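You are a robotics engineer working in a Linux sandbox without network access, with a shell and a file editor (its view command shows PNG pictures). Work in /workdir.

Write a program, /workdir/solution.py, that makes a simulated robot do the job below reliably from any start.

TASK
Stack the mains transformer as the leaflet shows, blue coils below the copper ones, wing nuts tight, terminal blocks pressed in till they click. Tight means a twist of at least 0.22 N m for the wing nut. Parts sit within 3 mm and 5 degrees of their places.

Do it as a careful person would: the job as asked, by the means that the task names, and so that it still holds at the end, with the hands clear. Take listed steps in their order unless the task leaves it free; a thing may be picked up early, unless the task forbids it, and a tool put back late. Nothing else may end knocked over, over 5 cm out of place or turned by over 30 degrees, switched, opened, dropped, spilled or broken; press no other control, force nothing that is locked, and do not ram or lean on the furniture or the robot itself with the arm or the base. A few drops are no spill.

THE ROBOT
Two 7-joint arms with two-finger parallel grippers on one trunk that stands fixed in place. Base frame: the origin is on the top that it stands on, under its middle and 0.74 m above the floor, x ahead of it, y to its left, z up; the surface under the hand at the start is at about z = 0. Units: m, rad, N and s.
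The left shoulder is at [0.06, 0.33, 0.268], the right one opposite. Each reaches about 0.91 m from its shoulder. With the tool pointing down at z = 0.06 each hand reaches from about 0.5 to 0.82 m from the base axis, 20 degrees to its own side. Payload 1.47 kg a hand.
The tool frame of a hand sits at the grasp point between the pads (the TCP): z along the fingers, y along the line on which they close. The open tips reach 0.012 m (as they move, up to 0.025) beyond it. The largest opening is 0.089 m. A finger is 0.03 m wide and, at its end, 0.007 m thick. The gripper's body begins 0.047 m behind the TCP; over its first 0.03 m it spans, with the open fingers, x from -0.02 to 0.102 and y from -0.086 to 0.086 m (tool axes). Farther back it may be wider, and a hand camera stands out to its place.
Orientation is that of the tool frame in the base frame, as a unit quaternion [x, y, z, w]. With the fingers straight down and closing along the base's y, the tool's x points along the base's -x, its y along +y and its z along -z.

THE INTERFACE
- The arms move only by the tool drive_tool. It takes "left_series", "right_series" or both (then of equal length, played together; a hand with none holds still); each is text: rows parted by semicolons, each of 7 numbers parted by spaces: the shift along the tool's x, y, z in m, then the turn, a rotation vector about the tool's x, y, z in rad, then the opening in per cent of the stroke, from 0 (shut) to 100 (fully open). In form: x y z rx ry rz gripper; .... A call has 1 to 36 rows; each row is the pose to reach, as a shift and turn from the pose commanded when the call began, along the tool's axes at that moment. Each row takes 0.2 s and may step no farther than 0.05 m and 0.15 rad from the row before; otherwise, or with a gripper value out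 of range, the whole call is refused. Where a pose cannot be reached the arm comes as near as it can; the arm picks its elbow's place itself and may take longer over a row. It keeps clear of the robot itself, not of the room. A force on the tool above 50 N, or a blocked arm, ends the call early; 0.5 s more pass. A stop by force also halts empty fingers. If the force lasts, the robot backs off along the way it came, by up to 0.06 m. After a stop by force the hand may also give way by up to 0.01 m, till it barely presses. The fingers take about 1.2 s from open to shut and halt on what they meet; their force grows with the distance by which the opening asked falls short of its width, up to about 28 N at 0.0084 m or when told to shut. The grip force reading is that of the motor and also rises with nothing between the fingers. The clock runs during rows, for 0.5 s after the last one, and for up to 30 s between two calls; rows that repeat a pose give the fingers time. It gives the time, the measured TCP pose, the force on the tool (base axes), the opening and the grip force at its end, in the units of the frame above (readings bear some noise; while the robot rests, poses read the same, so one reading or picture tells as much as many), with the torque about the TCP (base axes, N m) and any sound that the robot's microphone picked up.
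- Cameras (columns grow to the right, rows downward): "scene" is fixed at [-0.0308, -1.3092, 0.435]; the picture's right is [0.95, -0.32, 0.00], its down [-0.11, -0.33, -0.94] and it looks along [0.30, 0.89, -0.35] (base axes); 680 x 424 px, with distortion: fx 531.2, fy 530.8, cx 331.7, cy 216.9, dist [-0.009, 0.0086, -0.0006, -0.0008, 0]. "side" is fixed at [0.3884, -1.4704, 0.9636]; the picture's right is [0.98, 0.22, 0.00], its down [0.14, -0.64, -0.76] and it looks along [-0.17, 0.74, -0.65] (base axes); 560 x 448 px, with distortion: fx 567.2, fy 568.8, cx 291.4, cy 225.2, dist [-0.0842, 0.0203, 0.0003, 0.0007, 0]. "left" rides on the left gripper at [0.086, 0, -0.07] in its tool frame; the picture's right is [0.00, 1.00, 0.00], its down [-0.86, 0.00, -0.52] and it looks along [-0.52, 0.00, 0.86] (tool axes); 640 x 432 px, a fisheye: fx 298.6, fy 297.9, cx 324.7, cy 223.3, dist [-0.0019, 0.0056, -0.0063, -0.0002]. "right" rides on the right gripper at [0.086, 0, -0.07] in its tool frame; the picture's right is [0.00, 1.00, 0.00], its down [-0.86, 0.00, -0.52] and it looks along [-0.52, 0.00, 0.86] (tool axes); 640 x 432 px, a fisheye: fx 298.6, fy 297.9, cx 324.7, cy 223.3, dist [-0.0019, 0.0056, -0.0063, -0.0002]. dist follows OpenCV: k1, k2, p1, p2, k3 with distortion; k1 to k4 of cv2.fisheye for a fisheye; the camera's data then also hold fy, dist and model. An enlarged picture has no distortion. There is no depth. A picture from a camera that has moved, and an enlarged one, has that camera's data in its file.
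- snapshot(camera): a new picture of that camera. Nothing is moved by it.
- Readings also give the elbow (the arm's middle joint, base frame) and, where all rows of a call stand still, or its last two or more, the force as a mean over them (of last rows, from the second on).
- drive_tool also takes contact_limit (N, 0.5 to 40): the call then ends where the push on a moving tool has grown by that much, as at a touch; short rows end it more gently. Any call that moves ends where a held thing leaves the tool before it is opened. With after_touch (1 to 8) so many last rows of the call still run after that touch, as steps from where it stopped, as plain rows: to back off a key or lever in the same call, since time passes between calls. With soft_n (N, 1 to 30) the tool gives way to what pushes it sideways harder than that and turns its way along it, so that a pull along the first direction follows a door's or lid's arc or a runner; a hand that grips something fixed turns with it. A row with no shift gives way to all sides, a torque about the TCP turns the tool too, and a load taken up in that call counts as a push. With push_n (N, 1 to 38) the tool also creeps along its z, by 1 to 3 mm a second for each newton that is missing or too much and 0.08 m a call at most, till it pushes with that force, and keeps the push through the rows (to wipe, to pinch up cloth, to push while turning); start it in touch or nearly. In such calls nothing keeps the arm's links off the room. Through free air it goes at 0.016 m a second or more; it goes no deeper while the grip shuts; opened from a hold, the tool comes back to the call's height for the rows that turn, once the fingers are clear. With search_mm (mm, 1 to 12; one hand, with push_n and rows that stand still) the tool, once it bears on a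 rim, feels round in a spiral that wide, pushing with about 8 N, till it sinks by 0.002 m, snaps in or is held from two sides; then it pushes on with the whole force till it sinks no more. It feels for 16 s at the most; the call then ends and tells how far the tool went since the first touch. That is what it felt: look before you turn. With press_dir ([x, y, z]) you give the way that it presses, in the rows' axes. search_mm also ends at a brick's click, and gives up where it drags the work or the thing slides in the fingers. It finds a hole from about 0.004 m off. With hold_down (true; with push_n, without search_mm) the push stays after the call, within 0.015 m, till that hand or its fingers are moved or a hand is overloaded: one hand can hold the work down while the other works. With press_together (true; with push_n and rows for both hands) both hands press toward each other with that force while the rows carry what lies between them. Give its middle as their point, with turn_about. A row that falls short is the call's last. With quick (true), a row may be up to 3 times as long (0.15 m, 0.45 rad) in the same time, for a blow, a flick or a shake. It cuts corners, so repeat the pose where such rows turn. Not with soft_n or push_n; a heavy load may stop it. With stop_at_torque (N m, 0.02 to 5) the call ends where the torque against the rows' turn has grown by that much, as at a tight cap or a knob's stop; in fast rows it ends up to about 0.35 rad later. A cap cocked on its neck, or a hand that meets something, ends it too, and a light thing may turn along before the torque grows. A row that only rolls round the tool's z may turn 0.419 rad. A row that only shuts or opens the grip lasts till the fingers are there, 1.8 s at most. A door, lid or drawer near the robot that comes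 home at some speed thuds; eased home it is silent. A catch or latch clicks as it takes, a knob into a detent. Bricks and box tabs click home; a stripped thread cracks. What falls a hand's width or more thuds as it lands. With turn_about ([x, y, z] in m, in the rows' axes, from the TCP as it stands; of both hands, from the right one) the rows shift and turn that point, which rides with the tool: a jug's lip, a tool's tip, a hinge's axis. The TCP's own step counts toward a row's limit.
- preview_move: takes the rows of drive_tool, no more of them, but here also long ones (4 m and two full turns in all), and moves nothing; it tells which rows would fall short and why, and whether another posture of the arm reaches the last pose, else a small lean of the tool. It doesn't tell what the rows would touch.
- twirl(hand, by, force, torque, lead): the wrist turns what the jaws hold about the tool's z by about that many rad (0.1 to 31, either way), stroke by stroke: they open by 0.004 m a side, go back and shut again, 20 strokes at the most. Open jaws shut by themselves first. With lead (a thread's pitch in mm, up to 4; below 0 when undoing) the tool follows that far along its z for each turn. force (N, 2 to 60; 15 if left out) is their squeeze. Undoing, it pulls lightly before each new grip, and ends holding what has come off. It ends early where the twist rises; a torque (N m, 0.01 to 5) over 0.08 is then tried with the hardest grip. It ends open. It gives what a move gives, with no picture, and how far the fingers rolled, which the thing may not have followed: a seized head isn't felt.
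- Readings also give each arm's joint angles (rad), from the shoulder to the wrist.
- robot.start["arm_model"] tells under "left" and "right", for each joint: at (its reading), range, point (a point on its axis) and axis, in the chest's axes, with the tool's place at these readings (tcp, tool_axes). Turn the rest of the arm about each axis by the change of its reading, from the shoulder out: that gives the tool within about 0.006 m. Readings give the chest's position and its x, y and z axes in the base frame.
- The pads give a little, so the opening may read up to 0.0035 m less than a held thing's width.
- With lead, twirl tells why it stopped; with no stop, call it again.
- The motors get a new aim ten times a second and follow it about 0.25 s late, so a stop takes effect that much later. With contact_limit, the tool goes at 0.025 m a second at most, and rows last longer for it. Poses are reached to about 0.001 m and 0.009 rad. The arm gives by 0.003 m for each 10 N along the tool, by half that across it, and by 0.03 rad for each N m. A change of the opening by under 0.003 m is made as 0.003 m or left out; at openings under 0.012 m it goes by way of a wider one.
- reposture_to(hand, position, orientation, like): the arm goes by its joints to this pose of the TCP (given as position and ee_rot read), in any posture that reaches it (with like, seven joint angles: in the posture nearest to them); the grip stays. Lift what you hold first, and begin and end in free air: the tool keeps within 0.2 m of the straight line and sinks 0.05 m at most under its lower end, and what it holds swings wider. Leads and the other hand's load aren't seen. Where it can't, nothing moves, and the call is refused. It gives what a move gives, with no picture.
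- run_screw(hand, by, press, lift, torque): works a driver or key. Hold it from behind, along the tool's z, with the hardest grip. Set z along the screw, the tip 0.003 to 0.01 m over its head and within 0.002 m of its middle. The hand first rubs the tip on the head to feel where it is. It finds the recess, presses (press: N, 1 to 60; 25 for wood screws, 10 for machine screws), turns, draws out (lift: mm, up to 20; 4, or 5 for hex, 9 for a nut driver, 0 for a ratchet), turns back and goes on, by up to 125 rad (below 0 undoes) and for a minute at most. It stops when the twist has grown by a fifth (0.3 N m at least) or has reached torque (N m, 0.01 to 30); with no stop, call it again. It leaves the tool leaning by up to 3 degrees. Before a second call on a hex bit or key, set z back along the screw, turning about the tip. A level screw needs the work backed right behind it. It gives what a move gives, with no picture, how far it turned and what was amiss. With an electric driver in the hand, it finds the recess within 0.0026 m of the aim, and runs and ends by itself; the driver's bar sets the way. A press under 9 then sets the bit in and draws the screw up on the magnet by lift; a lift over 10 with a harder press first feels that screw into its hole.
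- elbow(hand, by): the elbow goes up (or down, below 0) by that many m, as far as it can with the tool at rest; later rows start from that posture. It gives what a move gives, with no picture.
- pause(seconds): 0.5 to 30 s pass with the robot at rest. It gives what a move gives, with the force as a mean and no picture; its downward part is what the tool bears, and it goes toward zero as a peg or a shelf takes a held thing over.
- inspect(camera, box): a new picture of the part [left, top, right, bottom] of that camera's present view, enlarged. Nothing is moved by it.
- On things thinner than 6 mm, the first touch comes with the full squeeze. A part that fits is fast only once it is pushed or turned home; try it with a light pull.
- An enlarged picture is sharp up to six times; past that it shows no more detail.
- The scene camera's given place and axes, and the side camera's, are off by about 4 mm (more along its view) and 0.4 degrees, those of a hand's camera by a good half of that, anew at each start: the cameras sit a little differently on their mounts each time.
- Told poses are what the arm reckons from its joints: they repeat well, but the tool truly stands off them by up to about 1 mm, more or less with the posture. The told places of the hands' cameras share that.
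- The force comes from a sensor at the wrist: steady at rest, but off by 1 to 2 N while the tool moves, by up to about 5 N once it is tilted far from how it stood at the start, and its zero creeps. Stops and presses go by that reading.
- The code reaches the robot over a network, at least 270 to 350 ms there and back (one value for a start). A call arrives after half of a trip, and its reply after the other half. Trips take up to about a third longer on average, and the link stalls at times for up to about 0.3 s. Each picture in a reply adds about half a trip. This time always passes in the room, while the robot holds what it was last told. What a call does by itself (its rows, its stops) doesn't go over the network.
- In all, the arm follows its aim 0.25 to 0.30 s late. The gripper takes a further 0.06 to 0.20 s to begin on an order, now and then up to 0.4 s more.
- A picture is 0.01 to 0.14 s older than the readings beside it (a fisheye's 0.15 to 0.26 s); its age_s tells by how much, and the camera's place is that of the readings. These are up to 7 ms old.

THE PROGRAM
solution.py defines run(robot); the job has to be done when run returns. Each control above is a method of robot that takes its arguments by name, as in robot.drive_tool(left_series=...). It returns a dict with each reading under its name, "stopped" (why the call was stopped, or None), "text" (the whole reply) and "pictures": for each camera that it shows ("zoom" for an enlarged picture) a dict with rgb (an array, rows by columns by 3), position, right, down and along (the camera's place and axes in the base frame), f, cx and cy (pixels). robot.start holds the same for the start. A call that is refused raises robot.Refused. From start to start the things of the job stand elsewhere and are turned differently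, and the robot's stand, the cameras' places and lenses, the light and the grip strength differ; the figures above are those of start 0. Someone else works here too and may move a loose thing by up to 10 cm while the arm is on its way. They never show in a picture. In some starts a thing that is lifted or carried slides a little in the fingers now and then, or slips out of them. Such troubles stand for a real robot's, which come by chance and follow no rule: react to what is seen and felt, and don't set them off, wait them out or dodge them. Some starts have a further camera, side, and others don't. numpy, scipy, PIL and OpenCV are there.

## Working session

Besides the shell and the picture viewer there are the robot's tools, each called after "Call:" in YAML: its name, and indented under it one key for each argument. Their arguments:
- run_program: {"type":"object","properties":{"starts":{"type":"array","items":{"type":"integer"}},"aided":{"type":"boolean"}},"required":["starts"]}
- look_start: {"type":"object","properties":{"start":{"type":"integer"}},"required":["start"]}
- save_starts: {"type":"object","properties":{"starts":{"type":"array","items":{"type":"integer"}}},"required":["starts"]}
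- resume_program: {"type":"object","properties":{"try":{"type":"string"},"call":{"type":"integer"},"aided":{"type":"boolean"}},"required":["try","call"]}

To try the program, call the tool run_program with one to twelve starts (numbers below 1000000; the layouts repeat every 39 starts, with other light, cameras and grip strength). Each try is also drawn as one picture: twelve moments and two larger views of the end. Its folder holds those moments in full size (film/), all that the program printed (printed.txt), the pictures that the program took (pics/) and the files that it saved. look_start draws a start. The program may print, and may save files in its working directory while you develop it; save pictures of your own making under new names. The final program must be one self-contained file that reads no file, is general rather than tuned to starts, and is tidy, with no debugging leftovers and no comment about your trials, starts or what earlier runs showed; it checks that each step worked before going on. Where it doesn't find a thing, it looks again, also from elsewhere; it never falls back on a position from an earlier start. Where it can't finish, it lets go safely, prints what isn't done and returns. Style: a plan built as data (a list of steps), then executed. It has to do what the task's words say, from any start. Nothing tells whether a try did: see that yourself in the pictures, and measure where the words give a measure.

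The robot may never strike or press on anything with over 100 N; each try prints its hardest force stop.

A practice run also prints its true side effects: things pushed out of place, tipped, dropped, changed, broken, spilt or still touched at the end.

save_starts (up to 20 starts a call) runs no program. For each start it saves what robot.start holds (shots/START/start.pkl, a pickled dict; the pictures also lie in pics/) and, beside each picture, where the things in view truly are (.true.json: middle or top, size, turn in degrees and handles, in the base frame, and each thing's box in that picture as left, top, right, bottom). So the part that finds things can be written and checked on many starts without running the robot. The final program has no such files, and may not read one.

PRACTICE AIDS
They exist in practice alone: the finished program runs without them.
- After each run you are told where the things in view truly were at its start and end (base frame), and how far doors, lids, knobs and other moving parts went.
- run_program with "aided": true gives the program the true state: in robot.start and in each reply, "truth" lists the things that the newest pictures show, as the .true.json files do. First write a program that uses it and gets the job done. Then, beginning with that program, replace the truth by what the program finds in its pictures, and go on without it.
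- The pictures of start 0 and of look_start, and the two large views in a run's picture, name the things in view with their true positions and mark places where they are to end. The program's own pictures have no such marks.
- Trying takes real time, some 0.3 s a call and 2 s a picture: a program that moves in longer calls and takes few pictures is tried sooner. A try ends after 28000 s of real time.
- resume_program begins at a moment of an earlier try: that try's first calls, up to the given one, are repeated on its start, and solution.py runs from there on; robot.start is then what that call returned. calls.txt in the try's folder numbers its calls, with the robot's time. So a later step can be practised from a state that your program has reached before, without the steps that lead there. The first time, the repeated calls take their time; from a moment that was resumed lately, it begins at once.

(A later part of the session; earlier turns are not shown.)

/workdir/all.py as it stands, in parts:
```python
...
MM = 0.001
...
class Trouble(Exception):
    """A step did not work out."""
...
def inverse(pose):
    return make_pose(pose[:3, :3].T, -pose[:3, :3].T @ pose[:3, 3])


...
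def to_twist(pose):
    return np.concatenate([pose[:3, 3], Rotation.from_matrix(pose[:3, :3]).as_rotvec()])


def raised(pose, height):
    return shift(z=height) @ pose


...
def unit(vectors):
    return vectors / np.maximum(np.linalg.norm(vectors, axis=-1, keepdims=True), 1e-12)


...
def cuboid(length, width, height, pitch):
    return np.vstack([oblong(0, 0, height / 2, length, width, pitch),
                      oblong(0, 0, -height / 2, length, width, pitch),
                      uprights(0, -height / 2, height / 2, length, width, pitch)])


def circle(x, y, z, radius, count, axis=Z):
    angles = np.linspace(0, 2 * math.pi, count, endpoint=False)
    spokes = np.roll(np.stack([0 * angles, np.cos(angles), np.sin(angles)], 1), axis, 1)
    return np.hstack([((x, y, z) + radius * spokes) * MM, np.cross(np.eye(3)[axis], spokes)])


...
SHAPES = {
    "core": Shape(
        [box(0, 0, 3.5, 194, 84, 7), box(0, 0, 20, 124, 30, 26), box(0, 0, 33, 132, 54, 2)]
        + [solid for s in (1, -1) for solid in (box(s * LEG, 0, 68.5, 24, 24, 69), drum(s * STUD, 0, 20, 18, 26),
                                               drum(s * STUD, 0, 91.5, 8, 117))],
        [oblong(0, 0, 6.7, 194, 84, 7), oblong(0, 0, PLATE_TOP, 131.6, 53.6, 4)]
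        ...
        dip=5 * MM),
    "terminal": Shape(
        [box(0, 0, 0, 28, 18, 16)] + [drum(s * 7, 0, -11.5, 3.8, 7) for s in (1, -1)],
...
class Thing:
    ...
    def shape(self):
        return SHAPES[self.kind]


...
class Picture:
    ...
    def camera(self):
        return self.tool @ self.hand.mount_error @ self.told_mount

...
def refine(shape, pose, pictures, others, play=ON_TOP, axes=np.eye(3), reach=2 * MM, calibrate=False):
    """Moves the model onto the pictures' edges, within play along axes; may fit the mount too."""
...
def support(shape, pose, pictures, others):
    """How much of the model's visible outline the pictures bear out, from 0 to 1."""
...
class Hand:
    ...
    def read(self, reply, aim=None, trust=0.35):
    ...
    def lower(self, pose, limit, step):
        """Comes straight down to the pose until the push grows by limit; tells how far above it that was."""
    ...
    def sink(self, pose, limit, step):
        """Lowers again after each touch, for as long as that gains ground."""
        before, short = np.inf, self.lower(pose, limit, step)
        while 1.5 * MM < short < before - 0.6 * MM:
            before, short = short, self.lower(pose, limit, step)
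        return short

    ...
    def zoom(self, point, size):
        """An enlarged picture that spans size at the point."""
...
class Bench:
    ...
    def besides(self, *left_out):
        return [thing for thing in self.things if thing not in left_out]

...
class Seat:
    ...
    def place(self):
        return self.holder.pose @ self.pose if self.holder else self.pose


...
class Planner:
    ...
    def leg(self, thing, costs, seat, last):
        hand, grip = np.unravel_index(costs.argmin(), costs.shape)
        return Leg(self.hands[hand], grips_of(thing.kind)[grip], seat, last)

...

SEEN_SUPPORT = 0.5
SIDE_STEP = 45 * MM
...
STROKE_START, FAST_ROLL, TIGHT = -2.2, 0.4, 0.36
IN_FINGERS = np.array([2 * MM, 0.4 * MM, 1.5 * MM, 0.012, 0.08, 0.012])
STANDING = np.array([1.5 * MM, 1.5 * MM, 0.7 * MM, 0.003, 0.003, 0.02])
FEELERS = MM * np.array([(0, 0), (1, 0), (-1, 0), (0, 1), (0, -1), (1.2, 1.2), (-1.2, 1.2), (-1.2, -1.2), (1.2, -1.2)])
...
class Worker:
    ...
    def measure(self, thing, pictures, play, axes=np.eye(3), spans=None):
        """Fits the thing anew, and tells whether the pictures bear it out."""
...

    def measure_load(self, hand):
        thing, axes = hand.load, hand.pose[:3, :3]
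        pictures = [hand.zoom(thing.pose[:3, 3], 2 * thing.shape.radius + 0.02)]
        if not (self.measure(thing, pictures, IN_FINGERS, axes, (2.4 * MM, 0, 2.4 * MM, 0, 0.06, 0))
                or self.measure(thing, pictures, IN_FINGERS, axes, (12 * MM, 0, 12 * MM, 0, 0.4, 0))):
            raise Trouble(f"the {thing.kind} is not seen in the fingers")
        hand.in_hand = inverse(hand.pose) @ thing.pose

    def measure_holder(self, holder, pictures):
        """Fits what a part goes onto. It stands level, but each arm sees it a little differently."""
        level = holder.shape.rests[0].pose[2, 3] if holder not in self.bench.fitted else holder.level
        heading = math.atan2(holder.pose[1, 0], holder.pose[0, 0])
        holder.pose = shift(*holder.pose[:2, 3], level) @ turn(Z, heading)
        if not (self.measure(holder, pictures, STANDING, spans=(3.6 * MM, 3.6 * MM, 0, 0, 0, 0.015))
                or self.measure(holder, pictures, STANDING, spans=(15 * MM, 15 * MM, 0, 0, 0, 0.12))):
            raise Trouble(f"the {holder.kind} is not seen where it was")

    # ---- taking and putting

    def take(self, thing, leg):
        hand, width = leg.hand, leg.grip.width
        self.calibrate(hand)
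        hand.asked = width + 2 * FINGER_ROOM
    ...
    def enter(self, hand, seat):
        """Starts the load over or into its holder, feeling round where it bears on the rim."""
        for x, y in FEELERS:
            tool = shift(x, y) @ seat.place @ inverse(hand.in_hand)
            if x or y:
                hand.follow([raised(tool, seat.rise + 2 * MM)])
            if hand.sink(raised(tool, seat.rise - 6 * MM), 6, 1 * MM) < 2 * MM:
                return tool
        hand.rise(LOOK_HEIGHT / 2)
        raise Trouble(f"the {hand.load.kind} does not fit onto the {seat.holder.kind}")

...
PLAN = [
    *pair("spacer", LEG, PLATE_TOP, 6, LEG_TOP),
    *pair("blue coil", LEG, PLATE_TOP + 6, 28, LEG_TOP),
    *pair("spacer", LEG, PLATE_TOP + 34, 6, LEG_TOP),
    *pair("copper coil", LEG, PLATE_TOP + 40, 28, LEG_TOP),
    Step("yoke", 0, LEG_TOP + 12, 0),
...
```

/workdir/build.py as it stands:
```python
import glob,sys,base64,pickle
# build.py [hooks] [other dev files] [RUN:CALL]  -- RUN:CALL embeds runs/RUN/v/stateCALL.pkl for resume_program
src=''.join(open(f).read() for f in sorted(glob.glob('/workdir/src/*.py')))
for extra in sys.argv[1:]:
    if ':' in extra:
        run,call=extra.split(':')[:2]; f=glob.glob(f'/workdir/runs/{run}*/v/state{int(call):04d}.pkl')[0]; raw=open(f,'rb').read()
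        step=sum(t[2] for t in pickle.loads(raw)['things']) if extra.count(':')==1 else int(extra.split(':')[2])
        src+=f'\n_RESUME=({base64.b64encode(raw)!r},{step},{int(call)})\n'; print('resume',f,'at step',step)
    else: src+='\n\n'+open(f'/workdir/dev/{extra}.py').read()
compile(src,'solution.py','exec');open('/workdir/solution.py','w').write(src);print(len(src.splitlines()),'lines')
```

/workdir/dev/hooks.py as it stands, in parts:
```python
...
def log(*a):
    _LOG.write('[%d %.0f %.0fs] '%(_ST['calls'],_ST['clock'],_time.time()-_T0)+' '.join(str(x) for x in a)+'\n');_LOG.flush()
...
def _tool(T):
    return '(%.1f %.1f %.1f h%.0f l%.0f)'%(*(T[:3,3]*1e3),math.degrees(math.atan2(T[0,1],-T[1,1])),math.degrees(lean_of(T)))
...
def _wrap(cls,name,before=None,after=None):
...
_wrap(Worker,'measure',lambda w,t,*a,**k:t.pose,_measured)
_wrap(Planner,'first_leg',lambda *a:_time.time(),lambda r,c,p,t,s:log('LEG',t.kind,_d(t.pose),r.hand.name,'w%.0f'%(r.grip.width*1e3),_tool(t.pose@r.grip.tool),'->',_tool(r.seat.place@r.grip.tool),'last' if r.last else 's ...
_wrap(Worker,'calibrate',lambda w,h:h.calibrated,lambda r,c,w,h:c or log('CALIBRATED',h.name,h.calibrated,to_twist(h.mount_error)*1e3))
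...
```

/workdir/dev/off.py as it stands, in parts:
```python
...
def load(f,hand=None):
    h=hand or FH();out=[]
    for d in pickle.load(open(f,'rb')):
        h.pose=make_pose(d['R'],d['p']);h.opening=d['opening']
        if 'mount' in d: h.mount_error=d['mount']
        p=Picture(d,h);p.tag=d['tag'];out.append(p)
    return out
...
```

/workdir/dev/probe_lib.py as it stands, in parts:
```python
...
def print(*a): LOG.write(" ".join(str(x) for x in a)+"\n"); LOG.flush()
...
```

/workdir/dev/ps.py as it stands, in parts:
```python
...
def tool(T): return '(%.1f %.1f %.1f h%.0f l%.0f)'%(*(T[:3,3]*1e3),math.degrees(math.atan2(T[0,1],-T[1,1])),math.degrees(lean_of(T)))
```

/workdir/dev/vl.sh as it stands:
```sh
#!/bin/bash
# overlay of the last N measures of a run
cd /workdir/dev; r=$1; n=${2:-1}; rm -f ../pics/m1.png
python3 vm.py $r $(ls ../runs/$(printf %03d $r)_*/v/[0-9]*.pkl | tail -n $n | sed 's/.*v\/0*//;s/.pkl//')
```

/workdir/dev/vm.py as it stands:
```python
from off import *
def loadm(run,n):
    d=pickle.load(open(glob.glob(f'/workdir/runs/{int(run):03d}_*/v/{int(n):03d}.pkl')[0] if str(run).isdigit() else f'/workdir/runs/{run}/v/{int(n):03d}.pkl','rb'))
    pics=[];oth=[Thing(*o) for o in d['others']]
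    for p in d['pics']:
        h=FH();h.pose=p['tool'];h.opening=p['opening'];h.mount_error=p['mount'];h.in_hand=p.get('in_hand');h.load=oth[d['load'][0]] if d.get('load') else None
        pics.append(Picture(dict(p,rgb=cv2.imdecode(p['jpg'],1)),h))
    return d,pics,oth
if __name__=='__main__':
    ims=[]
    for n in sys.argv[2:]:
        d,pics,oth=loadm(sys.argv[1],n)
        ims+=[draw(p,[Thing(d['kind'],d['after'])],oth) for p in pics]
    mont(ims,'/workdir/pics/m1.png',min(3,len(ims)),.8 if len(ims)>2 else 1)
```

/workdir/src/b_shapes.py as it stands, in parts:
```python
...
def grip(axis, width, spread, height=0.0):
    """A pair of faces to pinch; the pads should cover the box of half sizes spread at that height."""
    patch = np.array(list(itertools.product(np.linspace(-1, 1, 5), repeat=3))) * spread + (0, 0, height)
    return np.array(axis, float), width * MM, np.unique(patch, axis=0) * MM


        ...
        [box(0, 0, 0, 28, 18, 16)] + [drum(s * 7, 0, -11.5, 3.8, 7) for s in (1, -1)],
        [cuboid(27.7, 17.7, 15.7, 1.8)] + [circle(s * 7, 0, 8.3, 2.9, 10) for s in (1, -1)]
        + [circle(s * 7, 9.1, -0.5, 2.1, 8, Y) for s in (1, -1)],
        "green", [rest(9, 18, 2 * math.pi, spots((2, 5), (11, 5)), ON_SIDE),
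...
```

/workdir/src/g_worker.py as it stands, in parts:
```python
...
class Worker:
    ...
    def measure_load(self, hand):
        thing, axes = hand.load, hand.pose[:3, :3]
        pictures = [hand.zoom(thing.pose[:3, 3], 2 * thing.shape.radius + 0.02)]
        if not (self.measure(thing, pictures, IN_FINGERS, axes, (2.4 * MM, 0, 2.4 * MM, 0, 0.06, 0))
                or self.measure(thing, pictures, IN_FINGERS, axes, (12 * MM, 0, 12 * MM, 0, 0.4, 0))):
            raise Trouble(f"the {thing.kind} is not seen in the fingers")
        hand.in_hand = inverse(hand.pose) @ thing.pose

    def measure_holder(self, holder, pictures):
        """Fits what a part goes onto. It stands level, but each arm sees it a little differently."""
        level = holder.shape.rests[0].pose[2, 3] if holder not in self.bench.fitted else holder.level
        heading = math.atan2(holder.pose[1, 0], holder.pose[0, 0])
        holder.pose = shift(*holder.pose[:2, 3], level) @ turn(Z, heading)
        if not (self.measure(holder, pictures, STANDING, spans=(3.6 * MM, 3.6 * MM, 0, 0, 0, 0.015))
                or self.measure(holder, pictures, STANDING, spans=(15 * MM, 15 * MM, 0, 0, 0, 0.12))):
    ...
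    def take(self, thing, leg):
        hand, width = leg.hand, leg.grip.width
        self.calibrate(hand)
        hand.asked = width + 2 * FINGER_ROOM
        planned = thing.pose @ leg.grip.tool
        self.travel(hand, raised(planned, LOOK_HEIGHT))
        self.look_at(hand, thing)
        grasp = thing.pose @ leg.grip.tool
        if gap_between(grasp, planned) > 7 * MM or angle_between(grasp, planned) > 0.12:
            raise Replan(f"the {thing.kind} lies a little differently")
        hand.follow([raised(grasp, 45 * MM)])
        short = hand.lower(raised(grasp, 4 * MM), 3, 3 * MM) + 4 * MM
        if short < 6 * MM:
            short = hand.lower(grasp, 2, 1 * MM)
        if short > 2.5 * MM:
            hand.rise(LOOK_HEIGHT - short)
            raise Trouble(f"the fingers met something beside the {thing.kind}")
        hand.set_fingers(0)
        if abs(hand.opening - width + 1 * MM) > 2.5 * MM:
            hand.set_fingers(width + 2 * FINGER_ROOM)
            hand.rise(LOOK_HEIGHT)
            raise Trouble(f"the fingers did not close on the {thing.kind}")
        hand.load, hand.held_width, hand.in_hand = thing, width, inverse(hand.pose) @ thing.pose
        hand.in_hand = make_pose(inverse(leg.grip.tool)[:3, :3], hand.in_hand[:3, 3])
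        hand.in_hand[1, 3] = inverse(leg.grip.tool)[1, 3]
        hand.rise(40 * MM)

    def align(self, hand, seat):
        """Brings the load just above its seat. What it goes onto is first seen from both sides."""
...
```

View /workdir/pics/m1.png

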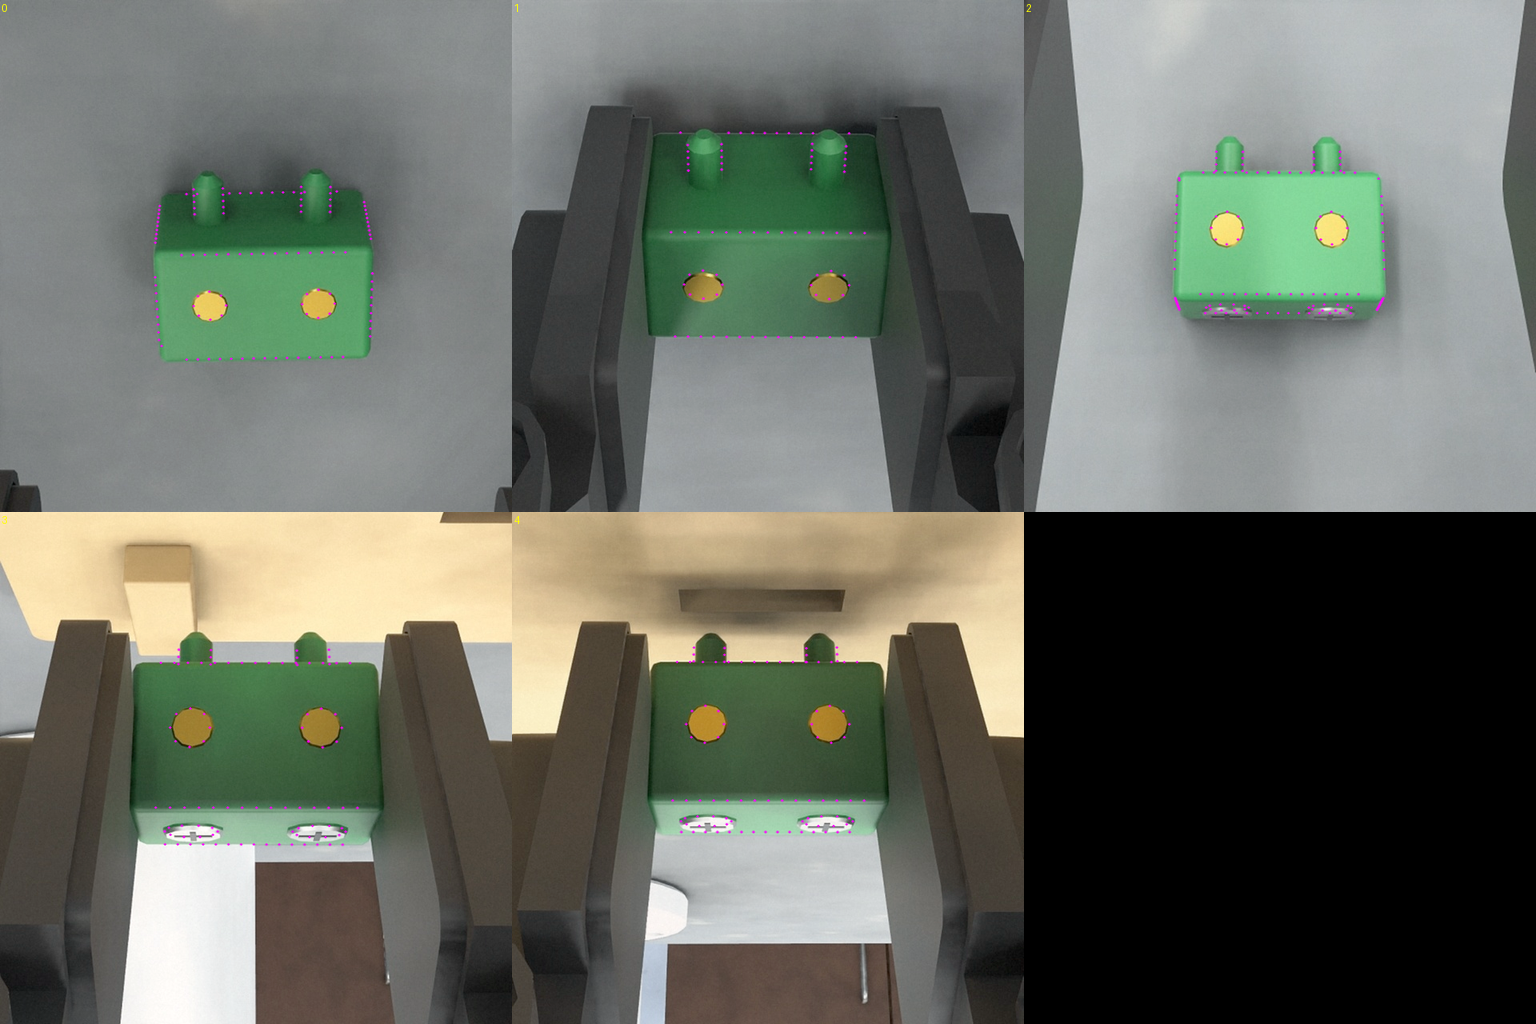

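```bash
cd /workdir/dev; cat > t8.py <<'E'
from vm import *
def model(L,W,H,dz,dr,sz,sr,dy=9.15):
    s=SHAPES['terminal']
    return replace(s,solids=s.solids,edges=[cuboid(L,W,H,1.8)]+[circle(k*7,0,sz,sr,12) for k in(1,-1)]+[circle(k*7,dy,dz,dr,12,Y) for k in(1,-1)])
data={n:loadm(22,n) for n in(1,2,3,4,6,7)}
def test(sh):
    out=[]
    for n,ref in((1,1),(2,2),(3,2),(4,4),(6,6),(7,6)):
        d,pics,oth=data[n];p=pics[0]
        if n in(1,4): start=d['after']
        else: start=p.tool@inverse(data[ref][1][0].tool)@data[ref][0]['before']
        play=IN_FINGERS*(3,1,3,1,1,1) if n not in(1,4) else np.array([6e-3,6e-3,6e-3,.001,.001,.1])
        ax=p.tool[:3,:3] if n not in(1,4) else np.eye(3)
        q=refine(sh,start,pics,oth,play,ax,reach=1.5*MM)
        ray=unit(start[:3,3]-p.camera[:3,3]);m=(q-start)[:3,3]*1e3
        out.append('%5.1f/%.1f s%.2f'%(m@ray,np.linalg.norm(m-ray*(m@ray)),support(sh,q,pics,oth)))
    return ' | '.join(out)
print('old',test(SHAPES['terminal']))
for a in[(27.7,17.7,15.7,-.5,2.1,8.3,2.9),(27.4,17.5,15.5,-.3,2.2,8.8,3.1),(27.4,17.5,15.5,-.5,2.2,8.8,3.1),(27.4,17.5,15.5,-.7,2.2,8.8,3.1),(27.4,17.5,15.5,-.5,2.2,8.5,3.1),(27.6,17.6,15.6,-.5,2.2,8.6,3.0),(27.6,17.6,15.8,-.5,2.2,8.6,3.0),(27.6,17.8,16,-.5,2.2,8.8,3.0),(27.6,17.8,16,-.3,2.2,8.8,3.0)]:
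    print(a,test(model(*a)))
E
python3 t8.py
```

```text
old  -0.8/0.1 s0.71 |  -1.0/0.7 s0.71 |  -1.4/0.7 s0.76 |  -0.7/0.0 s0.66 |  -2.6/0.1 s0.64 |  -2.1/0.1 s0.66
(27.7, 17.7, 15.7, -0.5, 2.1, 8.3, 2.9)  -0.7/0.1 s0.74 |  -1.0/0.7 s0.72 |  -1.4/0.7 s0.77 |  -0.4/0.2 s0.67 |  -2.7/0.1 s0.66 |  -2.2/0.1 s0.68
(27.4, 17.5, 15.5, -0.3, 2.2, 8.8, 3.1)  -2.0/0.1 s0.74 |  -2.1/0.7 s0.75 |  -2.5/0.6 s0.80 |  -2.3/0.1 s0.70 |  -3.0/0.2 s0.73 |  -2.5/0.1 s0.73
(27.4, 17.5, 15.5, -0.5, 2.2, 8.8, 3.1)  -2.4/0.0 s0.74 |  -2.1/0.7 s0.75 |  -2.6/0.7 s0.78 |  -2.0/0.0 s0.69 |  -3.2/0.2 s0.72 |  -2.7/0.1 s0.74
(27.4, 17.5, 15.5, -0.7, 2.2, 8.8, 3.1)  -2.5/0.1 s0.74 |  -2.1/0.7 s0.72 |  -2.6/0.7 s0.75 |  -1.9/0.0 s0.66 |  -3.1/0.2 s0.71 |  -1.8/0.1 s0.74
(27.4, 17.5, 15.5, -0.5, 2.2, 8.5, 3.1)  -2.4/0.0 s0.74 |  -2.1/0.7 s0.75 |  -2.6/0.7 s0.78 |   0.1/0.3 s0.68 |  -4.1/0.1 s0.69 |  -3.6/0.1 s0.71
(27.6, 17.6, 15.6, -0.5, 2.2, 8.6, 3.0)  -1.2/0.0 s0.74 |  -1.5/0.7 s0.74 |  -1.9/0.7 s0.78 |  -1.0/0.0 s0.68 |  -3.5/0.1 s0.71 |  -3.0/0.1 s0.71
(27.6, 17.6, 15.8, -0.5, 2.2, 8.6, 3.0)  -1.0/0.1 s0.77 |  -0.8/0.7 s0.73 |  -1.2/0.7 s0.78 |  -1.2/0.1 s0.69 |  -2.6/0.1 s0.72 |  -1.6/0.0 s0.71
(27.6, 17.8, 16, -0.5, 2.2, 8.8, 3.0)  -0.3/0.1 s0.78 |   0.4/0.7 s0.71 |   0.0/0.7 s0.76 |  -0.4/0.0 s0.67 |  -1.0/0.1 s0.70 |  -0.5/0.2 s0.68
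(27.6, 17.8, 16, -0.3, 2.2, 8.8, 3.0)  -0.3/0.0 s0.78 |   0.4/0.7 s0.72 |  -0.0/0.7 s0.78 |  -0.2/0.0 s0.67 |  -1.1/0.1 s0.69 |  -0.6/0.2 s0.67
```

```bash
cd /workdir; python3 - <<'E'
import re
def sub(f,a,b,n=1):
    s=open(f).read(); assert a in s,(f,a); open(f,'w').write(s.replace(a,b,n))
sub('src/b_shapes.py','''[cuboid(27.7, 17.7, 15.7, 1.8)] + [circle(s * 7, 0, 8.3, 2.9, 10) for s in (1, -1)]
        + [circle(s * 7, 9.1, -0.5, 2.1, 8, Y) for s in (1, -1)],''','''[cuboid(27.7, 17.8, 16, 1.8)] + [circle(s * 7, 0, 8.8, 3, 12) for s in (1, -1)]
        + [circle(s * 7, 9.15, -0.4, 2.2, 12, Y) for s in (1, -1)],''')
sub('src/g_worker.py','''        hand.in_hand = inverse(hand.pose) @ thing.pose

    def measure_holder''','''        hand.in_hand = inverse(hand.pose) @ thing.pose
        sight = unit(hand.gripped[:3, 3] - hand.lens.told_mount[:3, 3])
        moved = (hand.in_hand - hand.gripped)[:3, 3]
        if np.linalg.norm(np.cross(moved, sight)) < 1.2 * MM and abs(moved @ sight) < 2.5 * MM:
            hand.in_hand[:3, 3] -= 0.7 * (moved @ sight) * sight
            thing.pose = hand.pose @ hand.in_hand

    def measure_holder''')
sub('src/g_worker.py','''        hand.in_hand[1, 3] = inverse(leg.grip.tool)[1, 3]
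''','''        hand.in_hand[1, 3] = inverse(leg.grip.tool)[1, 3]
        hand.gripped = hand.in_hand
''')
E
cat > dev/x4.py <<'E'
def _plug(w,leg):
    h,seat=leg.hand,leg.seat
    w.align(h,seat)
    def pic(n):
        z=h.zoom(h.load.pose[:3,3],0.07);cv2.imwrite(f'z{n}.png',z.data['rgb'][...,::-1])
    pic(0)
    tool=seat.place@inverse(h.in_hand);log('SEAT TOOL',_tool(tool))
    h.lower(raised(tool,-1*MM),2,0.5*MM);pic(1)
    h.lower(raised(tool,-1*MM),3,0.5*MM);pic(2)
    h.lower(raised(tool,-1*MM),3,0.5*MM);pic(3)
    raise Trouble('end')
PLAN[16].finish=_plug
E
python3 build.py hooks x4 022:539:16
```

```text
resume /workdir/runs/022_start1/v/state0539.pkl at step 16
1698 lines
```

Call:
resume_program:
  try: "022_start1"
  call: 539

```text
start 1: the program ran to its end; ended at 1234 s after 48 calls; force stops 0; side effects: tx block0 is still touched; picture: runs/023_start1/film.png
truly, at the start (base frame, m): transformer core middle [0.382, -0.173, 0.075], turned -160.0 degrees; iron yoke middle [0.438, 0.223, 0.012], turned -134.0 degrees; clamp bar middle [0.215, -0.109, 0.016], turned -106.0 degrees; fibre spacer middle [0.371, 0.069, 0.02], turned -116.0 degrees; primary coil middle [0.208, 0.094, 0.014], turned 59.0 degrees; fibre spacer middle [0.333, -0.006, 0.02], turned -116.0 degrees; secondary coil middle [0.561, -0.399, 0.014], turned 38.0 degrees; stud sleeve middle [0.375, -0.37, 0.057], turned -92.0 degrees; steel washer middle [0.245, -0.365, 0.02], turned -92.0 degrees; fibre spacer middle [0.446, 0.032, 0.02], turned -116.0 degrees; primary coil middle [0.229, 0.246, 0.014], turned -28.0 degrees; fibre spacer middle [0.409, -0.043, 0.02], turned -116.0 degrees; secondary coil middle [0.147, -0.559, 0.014], turned 138.0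 degrees; stud sleeve middle [0.37, -0.49, 0.057], turned -92.0 degrees; steel washer middle [0.24, -0.485, 0.02], turned -92.0 degrees; wing nut middle [0.161, -0.481, 0.008], turned -95.0 degrees
truly, at the end (base frame, m): transformer core middle [0.381, -0.173, 0.075], turned -160.0 degrees; iron yoke middle [0.382, -0.173, 0.116], turned -160.0 degrees; clamp bar middle [0.382, -0.173, 0.132], turned 20.0 degrees; fibre spacer middle [0.346, -0.186, 0.071], turned -160.0 degrees; primary coil middle [0.417, -0.16, 0.054], turned 20.0 degrees; fibre spacer middle [0.346, -0.186, 0.037], turned 110.0 degrees; secondary coil middle [0.417, -0.16, 0.088], turned 110.0 degrees; stud sleeve middle [0.458, -0.146, 0.081], turned -50.0 degrees; steel washer middle [0.458, -0.146, 0.137], turned -57.0 degrees; fibre spacer middle [0.418, -0.16, 0.071], turned -160.0 degrees; primary coil middle [0.346, -0.186, 0.054], turned -70.0 degrees; fibre spacer middle [0.418, -0.16, 0.037], turned -160.0 degrees; secondary coil middle [0.345, -0.186, 0.088], turned -161.0 degrees; stud sleeve middle [0.306, -0.201, 0.081], turned -47.0 degrees; steel washer middle [0.305, -0.2, 0.137], turned -43.0 degrees; wing nut middle [0.161, -0.481, 0.008], turned -95.0 degrees
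resumed with ['arm_model', 'chest axes', 'chest position', 'clock', 'pictures', 'stopped', 'text'] []
 = self.enter(hand, seat) if seat.rise else seat.place @ inverse(hand.in_hand)
           ~~~~~~~~~~^^^^^^^^^^^^
  File "solution.py", line 1470, in enter
    raise Trouble(f"the {hand.load.kind} does not fit onto the {seat.holder.kind}")
<run_path>.Trouble: the terminal does not fit onto the board
```

```bash
cd /workdir; cut -c1-210 runs/023*/log.txt | head -70; dev/vl.sh 23 4
```

```text
[541 0 20s] LEG terminal (480.0 -395.7 9.0 y0.0 t0.0) right w28 (480.0 -414.8 27.2 h90 l60) -> (360.3 -431.5 37.1 h-2 l-30) stop cost 5.8 2.2s
[543 1152 22s]    . drive r 14  (480.0 -415.5 97.0 h90 l60) op 40.0 g0 F [0.6, 1.2, 0.3] Tz 0.07 q3 1.4 q7 -1.6  
[544 1152 23s]   measure#1 terminal True s0.66 (479.9 -396.4 9.0 y0.4 t0.0) moved [-0.13 -0.68  0.  ] 0.4deg
[545 1154 23s]    . drive r 2  (479.6 -415.4 71.8 h90 l60) op 40.0 g0 F [0.4, 1.3, 0.4] Tz 0.05 q3 1.4 q7 -1.6  
[546 1158 24s]    . drive r 15 {'contact_limit': 3} (480.1 -414.7 30.7 h90 l60) op 40.0 g0 F [0.7, 1.5, 0.4] Tz 0.09 q3 1.3 q7 -1.7  
[547 1160 25s]    . drive r 5 {'contact_limit': 2} (479.9 -415.0 27.5 h90 l60) op 40.0 g0 F [0.5, 1.3, 0.4] Tz 0.07 q3 1.3 q7 -1.7  
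[548 1162 25s]    . drive r 2  (479.8 -415.0 27.6 h90 l60) op 28.0 g24 F [0.7, 1.2, 0.5] Tz 0.09 q3 1.3 q7 -1.7  
[549 1163 26s]    . drive r 2  (479.8 -414.7 67.2 h90 l60) op 28.0 g24 F [0.8, 1.4, 0.1] Tz 0.09 q3 1.4 q7 -1.6  
[549 1163 26s]  > put
[551 1171 29s]    . drive r 33  (328.9 -475.7 81.9 h-2 l-30) op 28.0 g24 F [0.9, 0.4, 0.7] Tz 0.07 q3 1.9 q7 -0.5  
[554 1174 32s]    . drive r 9  (333.1 -385.3 81.1 h-3 l-30) op 28.0 g24 F [0.9, 0.5, 0.8] Tz 0.08 q3 1.7 q7 -0.3  
[555 1174 33s]   measure#2 board True s0.91 (307.5 -426.9 -0.2 y-92.5 t0.2) moved [ 0.41  2.28 -0.23] 0.2deg
[556 1174 34s]   measure#3 terminal True s0.74 (316.8 -384.6 63.1 y-92.5 t0.2) moved [ 2.28 -0.09  0.62] 0.1deg
[558 1178 35s]    . drive r 5  (360.3 -429.4 48.2 h-3 l-30) op 28.0 g24 F [0.9, 0.3, 0.9] Tz 0.06 q3 2.0 q7 -0.5  
[559 1178 36s]   measure#4 terminal True s0.68 (342.6 -428.5 29.6 y-92.6 t2.1) moved [ 0.19  0.21 -0.09] 1.9deg
[560 1178 37s]   measure#5 board True s0.91 (307.6 -426.9 -0.2 y-92.4 t0.2) moved [ 0.07 -0.01 -0.23] 0.2deg
[561 1183 39s]    . drive r 14 {'contact_limit': 6} (361.5 -428.8 39.3 h-2 l-32) op 28.0 g24 F [1.0, 0.5, 1.5] Tz 0.08 q3 2.1 q7 -0.5 stopped in row 14 (right): contact's line, as far along as the tool got 
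[562 1185 39s]    . drive r 4 {'contact_limit': 6} (361.6 -428.8 39.3 h-2 l-32) op 28.0 g24 F [1.0, 0.6, 1.8] Tz 0.08 q3 2.1 q7 -0.5 stopped in row 4 (right): contact's line, as far along as the tool got 
[563 1186 40s]    . drive r 2  (362.5 -428.7 45.0 h-2 l-32) op 28.0 g24 F [1.0, 0.3, 0.6] Tz 0.06 q3 2.1 q7 -0.5  
[564 1189 41s]    . drive r 10 {'contact_limit': 6} (362.8 -428.9 39.3 h-2 l-32) op 28.0 g24 F [1.2, 0.2, 1.5] Tz 0.06 q3 2.1 q7 -0.5 stopped in row 10 (right): contact's line, as far along as the tool got 
[565 1191 42s]    . drive r 4 {'contact_limit': 6} (362.9 -428.8 39.3 h-2 l-32) op 28.0 g24 F [1.1, 0.6, 1.6] Tz 0.08 q3 2.1 q7 -0.5 stopped in row 4 (right): contact's line, as far along as the tool got 
[566 1192 43s]    . drive r 2  (360.3 -429.2 44.4 h-2 l-32) op 28.0 g24 F [0.9, 0.5, 0.6] Tz 0.07 q3 2.0 q7 -0.5  
[567 1195 44s]    . drive r 9 {'contact_limit': 6} (360.8 -428.7 39.2 h-2 l-32) op 28.0 g23 F [1.0, 0.8, 1.7] Tz 0.09 q3 2.1 q7 -0.5 stopped in row 9 (right): contact's line, as far along as the tool got 
[568 1197 45s]    . drive r 4 {'contact_limit': 6} (360.9 -428.7 39.2 h-2 l-32) op 28.0 g24 F [1.0, 0.4, 1.5] Tz 0.07 q3 2.1 q7 -0.5 stopped in row 4 (right): contact's line, as far along as the tool got 
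[569 1198 46s]    . drive r 2  (361.9 -428.7 45.1 h-2 l-32) op 28.0 g24 F [0.9, 0.3, 0.7] Tz 0.06 q3 2.0 q7 -0.5  
[570 1201 47s]    . drive r 10 {'contact_limit': 6} (361.5 -427.8 39.3 h-2 l-32) op 28.0 g24 F [1.1, 0.6, 1.6] Tz 0.07 q3 2.1 q7 -0.5 stopped in row 10 (right): contact's line, as far along as the tool got 
[571 1203 48s]    . drive r 4 {'contact_limit': 6} (361.6 -427.8 39.3 h-2 l-32) op 28.0 g24 F [1.1, 0.6, 1.6] Tz 0.07 q3 2.1 q7 -0.5 stopped in row 4 (right): contact's line, as far along as the tool got 
[572 1204 48s]    . drive r 2  (360.6 -429.9 44.3 h-2 l-32) op 28.0 g24 F [1.0, 0.3, 0.9] Tz 0.07 q3 2.0 q7 -0.5  
[573 1207 50s]    . drive r 9 {'contact_limit': 6} (361.2 -429.7 39.4 h-2 l-32) op 28.0 g24 F [1.1, 0.5, 1.5] Tz 0.07 q3 2.1 q7 -0.6 stopped in row 9 (right): contact's line, as far along as the tool got 
[574 1208 50s]    . drive r 4 {'contact_limit': 6} (361.3 -429.7 39.4 h-2 l-32) op 28.0 g23 F [1.1, 0.6, 1.6] Tz 0.07 q3 2.1 q7 -0.6 stopped in row 4 (right): contact's line, as far along as the tool got 
[575 1210 51s]    . drive r 2  (362.5 -428.2 44.5 h-2 l-32) op 28.0 g24 F [1.0, 0.4, 0.8] Tz 0.07 q3 2.0 q7 -0.5  
[576 1212 52s]    . drive r 9 {'contact_limit': 6} (362.5 -428.3 39.1 h-2 l-32) op 28.0 g24 F [1.0, 0.4, 1.7] Tz 0.07 q3 2.1 q7 -0.5 stopped in row 9 (right): contact's line, as far along as the tool got 
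[577 1214 53s]    . drive r 4 {'contact_limit': 6} (362.6 -428.3 39.1 h-2 l-32) op 28.0 g24 F [1.2, 0.5, 1.7] Tz 0.07 q3 2.1 q7 -0.5 stopped in row 4 (right): contact's line, as far along as the tool got 
[578 1215 54s]    . drive r 2  (359.9 -427.4 45.1 h-2 l-32) op 28.0 g24 F [1.0, 0.4, 0.8] Tz 0.06 q3 2.0 q7 -0.5  
[579 1218 55s]    . drive r 10 {'contact_limit': 6} (360.6 -428.5 39.4 h-2 l-32) op 28.0 g24 F [0.9, 0.6, 1.8] Tz 0.08 q3 2.1 q7 -0.5 stopped in row 10 (right): contact's line, as far along as the tool got 
[580 1220 56s]    . drive r 4 {'contact_limit': 6} (360.7 -428.6 39.4 h-2 l-32) op 28.0 g24 F [1.1, 0.5, 1.6] Tz 0.08 q3 2.0 q7 -0.5 stopped in row 4 (right): contact's line, as far along as the tool got 
[581 1222 57s]    . drive r 2  (360.8 -430.2 45.0 h-2 l-32) op 28.0 g23 F [0.8, 0.3, 0.7] Tz 0.06 q3 2.0 q7 -0.5  
[582 1224 58s]    . drive r 10 {'contact_limit': 6} (360.6 -430.2 39.3 h-2 l-32) op 28.0 g24 F [0.9, 0.7, 1.7] Tz 0.07 q3 2.0 q7 -0.6 stopped in row 10 (right): contact's line, as far along as the tool got 
[583 1226 59s]    . drive r 4 {'contact_limit': 6} (360.6 -430.2 39.3 h-2 l-32) op 28.0 g24 F [1.1, 0.7, 1.5] Tz 0.08 q3 2.0 q7 -0.6 stopped in row 4 (right): contact's line, as far along as the tool got 
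[584 1228 60s]    . drive r 2  (362.5 -430.3 45.0 h-2 l-32) op 28.0 g24 F [0.8, 0.2, 0.7] Tz 0.06 q3 2.0 q7 -0.5  
[585 1230 61s]    . drive r 10 {'contact_limit': 6} (363.0 -430.6 39.4 h-2 l-32) op 28.0 g24 F [1.2, 0.5, 1.4] Tz 0.07 q3 2.0 q7 -0.6 stopped in row 10 (right): contact's line, as far along as the tool got 
[586 1232 62s]    . drive r 4 {'contact_limit': 6} (362.9 -430.6 39.4 h-2 l-32) op 28.0 g24 F [1.0, 0.4, 1.6] Tz 0.06 q3 2.0 q7 -0.6 stopped in row 4 (right): contact's line, as far along as the tool got 
[587 1234 62s]    . drive r 2  (362.1 -430.8 73.9 h-2 l-32) op 28.0 g24 F [0.8, 0.5, 0.8] Tz 0.07 q3 1.9 q7 -0.5  
[587 1234 62s] TROUBLE in put : the terminal does not fit onto the board
[587 1234 62s] Traceback (most recent call last):
  File "solution.py", line 1679, in run
    try: _run(robot)
         ~~~~^^^^^^^
  File "solution.py", line 1581, in run
    worker.bring(step.kind, seat, step.finish)
    ~~~~~~~~~~~~^^^^^^^^^^^^^^^^^^^^^^^^^^^^^^
  File "solution.py", line 1622, in g
    try: r=f(*a,**k)
           ~^^^^^^^^
  File "solution.py", line 1536, in bring
    (finish if leg.last else Worker.put)(self, leg)
    ~~~~~~~~~~~~~~~~~~~~~~~~~~~~~~~~~~~~^^^^^^^^^^^
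  File "solution.py", line 1622, in g
    try: r=f(*a,**k)
           ~^^^^^^^^
  File "solution.py", line 1475, in put
    tool = self.enter(hand, seat) if seat.rise else seat.place @ inverse(hand.in_hand)
           ~~~~~~~~~~^^^^^^^^^^^^
  File "solution.py", line 1470, in enter
    raise Trouble(f"the {hand.load.kind} does not fit onto the {seat.holder.kind}")
<run_path>.Trouble: the terminal does not fit onto the board

[587 1234 62s] END
```

```bash
cd /workdir; cat > dev/sub.py <<'E'
def sub(f,a,b,n=1):
    f=f if '/' in f else __import__('glob').glob(f'/workdir/src/{f}*.py')[0]
    s=open(f).read(); assert a in s,(f,a); open(f,'w').write(s.replace(a,b,n))
def cut(f,a,z,b):
    "replace from the start of a up to (not including) z"
    f=f if '/' in f else __import__('glob').glob(f'/workdir/src/{f}*.py')[0]
    s=open(f).read(); i=s.index(a); j=s.index(z,i+1) if z else len(s); open(f,'w').write(s[:i]+b+s[j:])
E
cd dev; python3 - <<'E'
from sub import *
cut('g','    def measure_load','    def measure_holder','''    def measure_load(self, hand):
        """Fits the load in the fingers. One picture tells its distance poorly, so that is left
        as it was gripped unless the load has plainly slid."""
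        thing, others = hand.load, self.bench.besides(hand.load)
        thing.pose = gripped = hand.pose @ hand.gripped
        pictures = [hand.zoom(gripped[:3, 3], 2 * thing.shape.radius + 0.02)]
        sight = unit(gripped[:3, 3] - pictures[0].camera[:3, 3])
        across = unit(np.cross(hand.pose[:3, Y], sight))
        axes = np.stack([across, np.cross(sight, across), sight], 1)
        held = refine(thing.shape, gripped, pictures, others, AS_GRIPPED, axes, reach=1.5 * MM)
        score = support(thing.shape, held, pictures, others)
        seen = any(self.measure(thing, pictures, SLID, hand.pose[:3, :3], (span, 0, span, 0, 30 * span, 0))
                   and thing.score > GOOD_SUPPORT for span in (2.4 * MM, 12 * MM)) or thing.score > SEEN_SUPPORT
        if score > max(thing.score - 0.06, SEEN_SUPPORT) and abs((held - gripped)[:3, 3] @ across) < 1.2 * MM:
            thing.pose = held
        elif seen:
            hand.gripped = inverse(hand.pose) @ thing.pose
        else:
            raise Trouble(f"the {thing.kind} is not seen in the fingers")
        hand.in_hand = inverse(hand.pose) @ thing.pose

''')
sub('g','SEEN_SUPPORT = 0.5','SEEN_SUPPORT, GOOD_SUPPORT = 0.5, 0.6')
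sub('g','IN_FINGERS = np.array([2 * MM, 0.4 * MM, 1.5 * MM, 0.012, 0.08, 0.012])','''AS_GRIPPED = np.array([1 * MM, 0.4 * MM, 0.15 * MM, 0.008, 0.008, 0.008])
SLID = np.array([2 * MM, 0.4 * MM, 2 * MM, 0.012, 0.08, 0.012])''')
sub('g','''            if hand.sink(raised(tool, seat.rise - 6 * MM), 6, 1 * MM) < 2 * MM:
''','''            if hand.sink(raised(tool, started), 6, 1 * MM) < 1.7 * MM:
''')
sub('g','''        for x, y in FEELERS:
''','''        started = max(seat.rise - 6 * MM, hand.load.shape.dip)
        for x, y in FEELERS:
''')
sub('/workdir/dev/hooks.py',"_wrap(Planner,'first_leg',lambda *a:_time","""_wrap(Worker,'measure_load',lambda w,h:h.gripped,lambda r,c,w,h:log('  LOAD',h.load.kind,'held' if h.gripped is c else 'SLID',(h.in_hand-c)[:3,3]*1e3,np.degrees(to_twist(h.in_hand@inverse(c))[3:])))
_wrap(Planner,'first_leg',lambda *a:_time""")
E
cd ..; python3 build.py hooks x4 022:539:16
```

```text
resume /workdir/runs/022_start1/v/state0539.pkl at step 16
1709 lines
```

Call:
resume_program:
  try: "022_start1"
  call: 539

```text
start 1: the program ran to its end; ended at 1225 s after 51 calls; force stops 0; side effects: tx block0 is still touched; picture: runs/024_start1/film.png
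truly, at the start (base frame, m): transformer core middle [0.382, -0.173, 0.075], turned -160.0 degrees; iron yoke middle [0.438, 0.223, 0.012], turned -134.0 degrees; clamp bar middle [0.215, -0.109, 0.016], turned -106.0 degrees; fibre spacer middle [0.371, 0.069, 0.02], turned -116.0 degrees; primary coil middle [0.208, 0.094, 0.014], turned 59.0 degrees; fibre spacer middle [0.333, -0.006, 0.02], turned -116.0 degrees; secondary coil middle [0.561, -0.399, 0.014], turned 38.0 degrees; stud sleeve middle [0.375, -0.37, 0.057], turned -92.0 degrees; steel washer middle [0.245, -0.365, 0.02], turned -92.0 degrees; fibre spacer middle [0.446, 0.032, 0.02], turned -116.0 degrees; primary coil middle [0.229, 0.246, 0.014], turned -28.0 degrees; fibre spacer middle [0.409, -0.043, 0.02], turned -116.0 degrees; secondary coil middle [0.147, -0.559, 0.014], turned 138.0 degrees; stud sleeve middle [0.37, -0.49, 0.057], turned -92.0 degrees; steel washer middle [0.24, -0.485, 0.02], turned -92.0 degrees; wing nut middle [0.161, -0.481, 0.008], turned -95.0 degrees
truly, at the end (base frame, m): transformer core middle [0.381, -0.173, 0.075], turned -160.0 degrees; iron yoke middle [0.382, -0.173, 0.116], turned -160.0 degrees; clamp bar middle [0.382, -0.173, 0.132], turned 20.0 degrees; fibre spacer middle [0.346, -0.186, 0.071], turned -160.0 degrees; primary coil middle [0.417, -0.16, 0.054], turned 20.0 degrees; fibre spacer middle [0.346, -0.186, 0.037], turned 110.0 degrees; secondary coil middle [0.417, -0.16, 0.088], turned 110.0 degrees; stud sleeve middle [0.458, -0.146, 0.081], turned -50.0 degrees; steel washer middle [0.458, -0.146, 0.137], turned -57.0 degrees; fibre spacer middle [0.418, -0.16, 0.071], turned -160.0 degrees; primary coil middle [0.346, -0.186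, 0.054], turned -70.0 degrees; fibre spacer middle [0.418, -0.16, 0.037], turned -160.0 degrees; secondary coil middle [0.345, -0.186, 0.088], turned -161.0 degrees; stud sleeve middle [0.306, -0.201, 0.081], turned -47.0 degrees; steel washer middle [0.305, -0.2, 0.137], turned -43.0 degrees; wing nut middle [0.161, -0.481, 0.008], turned -95.0 degrees
resumed with ['arm_model', 'chest axes', 'chest position', 'clock', 'pictures', 'stopped', 'text'] []
py", line 1632, in g
    try: r=f(*a,**k)
           ~^^^^^^^^
  File "solution.py", line 1546, in bring
    (finish if leg.last else Worker.put)(self, leg)
    ~~~~~~~~~~~~~~~~~~~~~~~~~~~~~~~~~~~~^^^^^^^^^^^
  File "solution.py", line 1706, in _plug
    raise Trouble('end')
<run_path>.Trouble: end
```

```bash
cd /workdir; cut -c1-200 runs/024*/log.txt | tail -n +9| head -60
```

```text
[549 1163 11s]  > put
[551 1171 14s]    . drive r 33  (328.5 -475.6 81.9 h-2 l-30) op 28.0 g24 F [1.0, 0.5, 0.8] Tz 0.08 q3 1.9 q7 -0.5  
[554 1175 16s]    . drive r 9  (332.2 -384.9 81.5 h-3 l-30) op 28.0 g24 F [0.9, 0.3, 0.8] Tz 0.06 q3 1.7 q7 -0.3  
[555 1175 18s]   measure#2 board True s0.92 (307.7 -426.8 -0.1 y-92.5 t0.2) moved [ 0.56  2.35 -0.12] 0.2deg
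[556 1175 19s]   measure#3 terminal True s0.74 (315.8 -384.3 62.9 y-92.7 t0.3) moved [ 1.84 -0.05  0.31] 0.3deg
[556 1175 19s]   LOAD terminal SLID [ 1.44 -0.04 -1.19] [ 0.24 -0.09 -0.01]
[558 1178 20s]    . drive r 5  (359.1 -428.9 48.0 h-2 l-30) op 28.0 g24 F [0.9, 0.2, 0.8] Tz 0.05 q3 2.0 q7 -0.5  
[559 1178 21s]   measure#4 terminal True s0.71 (342.9 -428.4 29.3 y-92.5 t1.0) moved [ 0.13 -0.19 -0.07] 0.8deg
[559 1178 21s]   LOAD terminal held [0.01 0.19 0.  ] [-0.01  0.05  0.04]
[560 1178 22s]   measure#5 board True s0.91 (307.6 -426.6 -0.3 y-92.4 t0.2) moved [-0.1   0.16 -0.31] 0.2deg
[561 1183 24s]    . drive r 11 {'contact_limit': 6} (359.1 -428.2 39.3 h-2 l-30) op 28.0 g24 F [0.6, 0.3, 2.3] Tz 0.06 q3 2.0 q7 -0.5  
[562 1184 24s]    . drive r 6 {'contact_limit': 3} (359.3 -428.2 39.3 h-2 l-30) op 28.0 g24 F [1.0, 0.7, 1.7] Tz 0.08 q3 2.0 q7 -0.5 stopped in row 4 (right): contact's line, as far along as the tool 
[563 1186 25s]    . drive r 2  (359.3 -428.2 39.2 h-2 l-30) op 34.0 g0 F [0.9, 0.4, 1.0] Tz 0.06 q3 2.1 q7 -0.5  
[564 1187 25s]    . drive r 2  (358.7 -428.3 80.8 h-2 l-30) op 34.0 g0 F [0.7, 0.3, 0.9] Tz 0.06 q3 1.9 q7 -0.5  
[564 1187 25s] LEG terminal (342.5 -428.0 17.7 y-92.4 t0.2) right w28 (342.5 -427.9 35.8 h-2 l0) -> (362.5 -181.0 160.7 h-70 l0) last cost 0.3 0.3s
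[566 1191 26s]    . drive r 9  (342.2 -427.9 106.4 h-2 l-0) op 40.0 g0 F [0.3, 0.1, 0.9] Tz 0.0 q3 0.9 q7 -0.8  
[567 1191 27s]   measure#6 terminal True s0.93 (340.9 -427.9 17.7 y-92.4 t0.2) moved [-1.59  0.16  0.  ] 0.0deg
[568 1193 28s]    . drive r 2  (341.6 -428.0 80.1 h-3 l0) op 40.0 g0 F [0.2, 0.1, 0.9] Tz 0.0 q3 1.0 q7 -0.7  
[569 1196 29s]    . drive r 15 {'contact_limit': 3} (341.2 -427.7 39.5 h-3 l0) op 40.0 g0 F [0.4, 0.3, 0.8] Tz 0.0 q3 1.1 q7 -0.7  
[570 1198 29s]    . drive r 5 {'contact_limit': 2} (341.5 -427.3 35.9 h-3 l0) op 40.0 g0 F [0.4, 0.2, 0.9] Tz 0.0 q3 1.1 q7 -0.7  
[571 1200 30s]    . drive r 2  (341.8 -427.5 36.0 h-2 l0) op 28.0 g24 F [1.5, 0.2, 1.3] Tz -0.01 q3 1.1 q7 -0.7  
[572 1201 31s]    . drive r 2  (341.1 -427.7 75.5 h-2 l0) op 28.0 g24 F [0.3, 0.1, 0.7] Tz -0.01 q3 1.0 q7 -0.7  
[574 1207 33s]    . drive r 22  (310.2 -168.9 205.1 h-70 l0) op 28.0 g24 F [0.5, 0.3, 0.8] Tz 0.0 q3 1.0 q7 0.9  
[577 1210 35s]    . drive r 6  (395.0 -138.5 206.0 h-70 l1) op 28.0 g24 F [0.3, 0.1, 0.8] Tz -0.01 q3 1.2 q7 1.0  
[578 1210 37s]   measure#7 bar True s0.92 (382.1 -173.3 131.3 y-160.6 t0.1) moved [-0.26  0.75  0.33] 0.2deg
[579 1210 38s]   measure#8 terminal True s0.90 (394.8 -137.7 188.5 y-160.3 t3.3) moved [-0.01  0.12  0.73] 2.8deg
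[579 1210 38s]   LOAD terminal SLID [-0.11 -0.03 -0.73] [ 0.11  2.8  -0.1 ]
[581 1214 39s]    . drive r 5  (362.7 -182.0 173.2 h-71 l-3) op 28.0 g24 F [0.4, 0.0, 0.8] Tz 0.0 q3 1.1 q7 0.9  
[582 1214 40s]   measure#9 terminal True s0.88 (361.9 -180.4 156.4 y-160.6 t0.3) moved [-0.16 -0.25  0.65] 0.4deg
[582 1214 40s]   LOAD terminal held [-0.23  0.22 -0.29] [0.04 0.08 0.  ]
[583 1214 42s]   measure#10 bar True s0.91 (382.1 -173.4 131.6 y-160.6 t0.0) moved [ 0.   -0.08  0.59] 0.0deg
[584 1214 43s] SEAT TOOL (363.2 -182.3 160.8 h-71 l-3)
[585 1220 45s]    . drive r 25 {'contact_limit': 2} (363.6 -181.8 166.3 h-71 l-3) op 28.0 g24 F [0.0, 0.1, 0.8] Tz 0.0 q3 1.1 q7 0.9 stopped in row 16 (right): contact's line, as far along as the tool
[587 1222 50s]    . drive r 15 {'contact_limit': 3} (363.5 -181.8 166.3 h-71 l-3) op 28.0 g24 F [0.0, 0.0, 1.1] Tz 0.0 q3 1.1 q7 0.9 stopped in row 4 (right): contact's line, as far along as the tool 
[589 1224 55s]    . drive r 15 {'contact_limit': 3} (363.5 -181.8 166.3 h-71 l-3) op 28.0 g24 F [-0.1, -0.1, 1.0] Tz 0.0 q3 1.1 q7 0.9 stopped in row 4 (right): contact's line, as far along as the too
[590 1224 56s] TROUBLE in bring : end
[590 1224 56s] Traceback (most recent call last):
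  File "solution.py", line 1690, in run
    try: _run(robot)
         ~~~~^^^^^^^
  File "solution.py", line 1591, in run
    worker.bring(step.kind, seat, step.finish)
    ~~~~~~~~~~~~^^^^^^^^^^^^^^^^^^^^^^^^^^^^^^
  File "solution.py", line 1632, in g
    try: r=f(*a,**k)
           ~^^^^^^^^
  File "solution.py", line 1546, in bring
    (finish if leg.last else Worker.put)(self, leg)
    ~~~~~~~~~~~~~~~~~~~~~~~~~~~~~~~~~~~~^^^^^^^^^^^
  File "solution.py", line 1706, in _plug
    raise Trouble('end')
<run_path>.Trouble: end

[590 1224 56s] END
```

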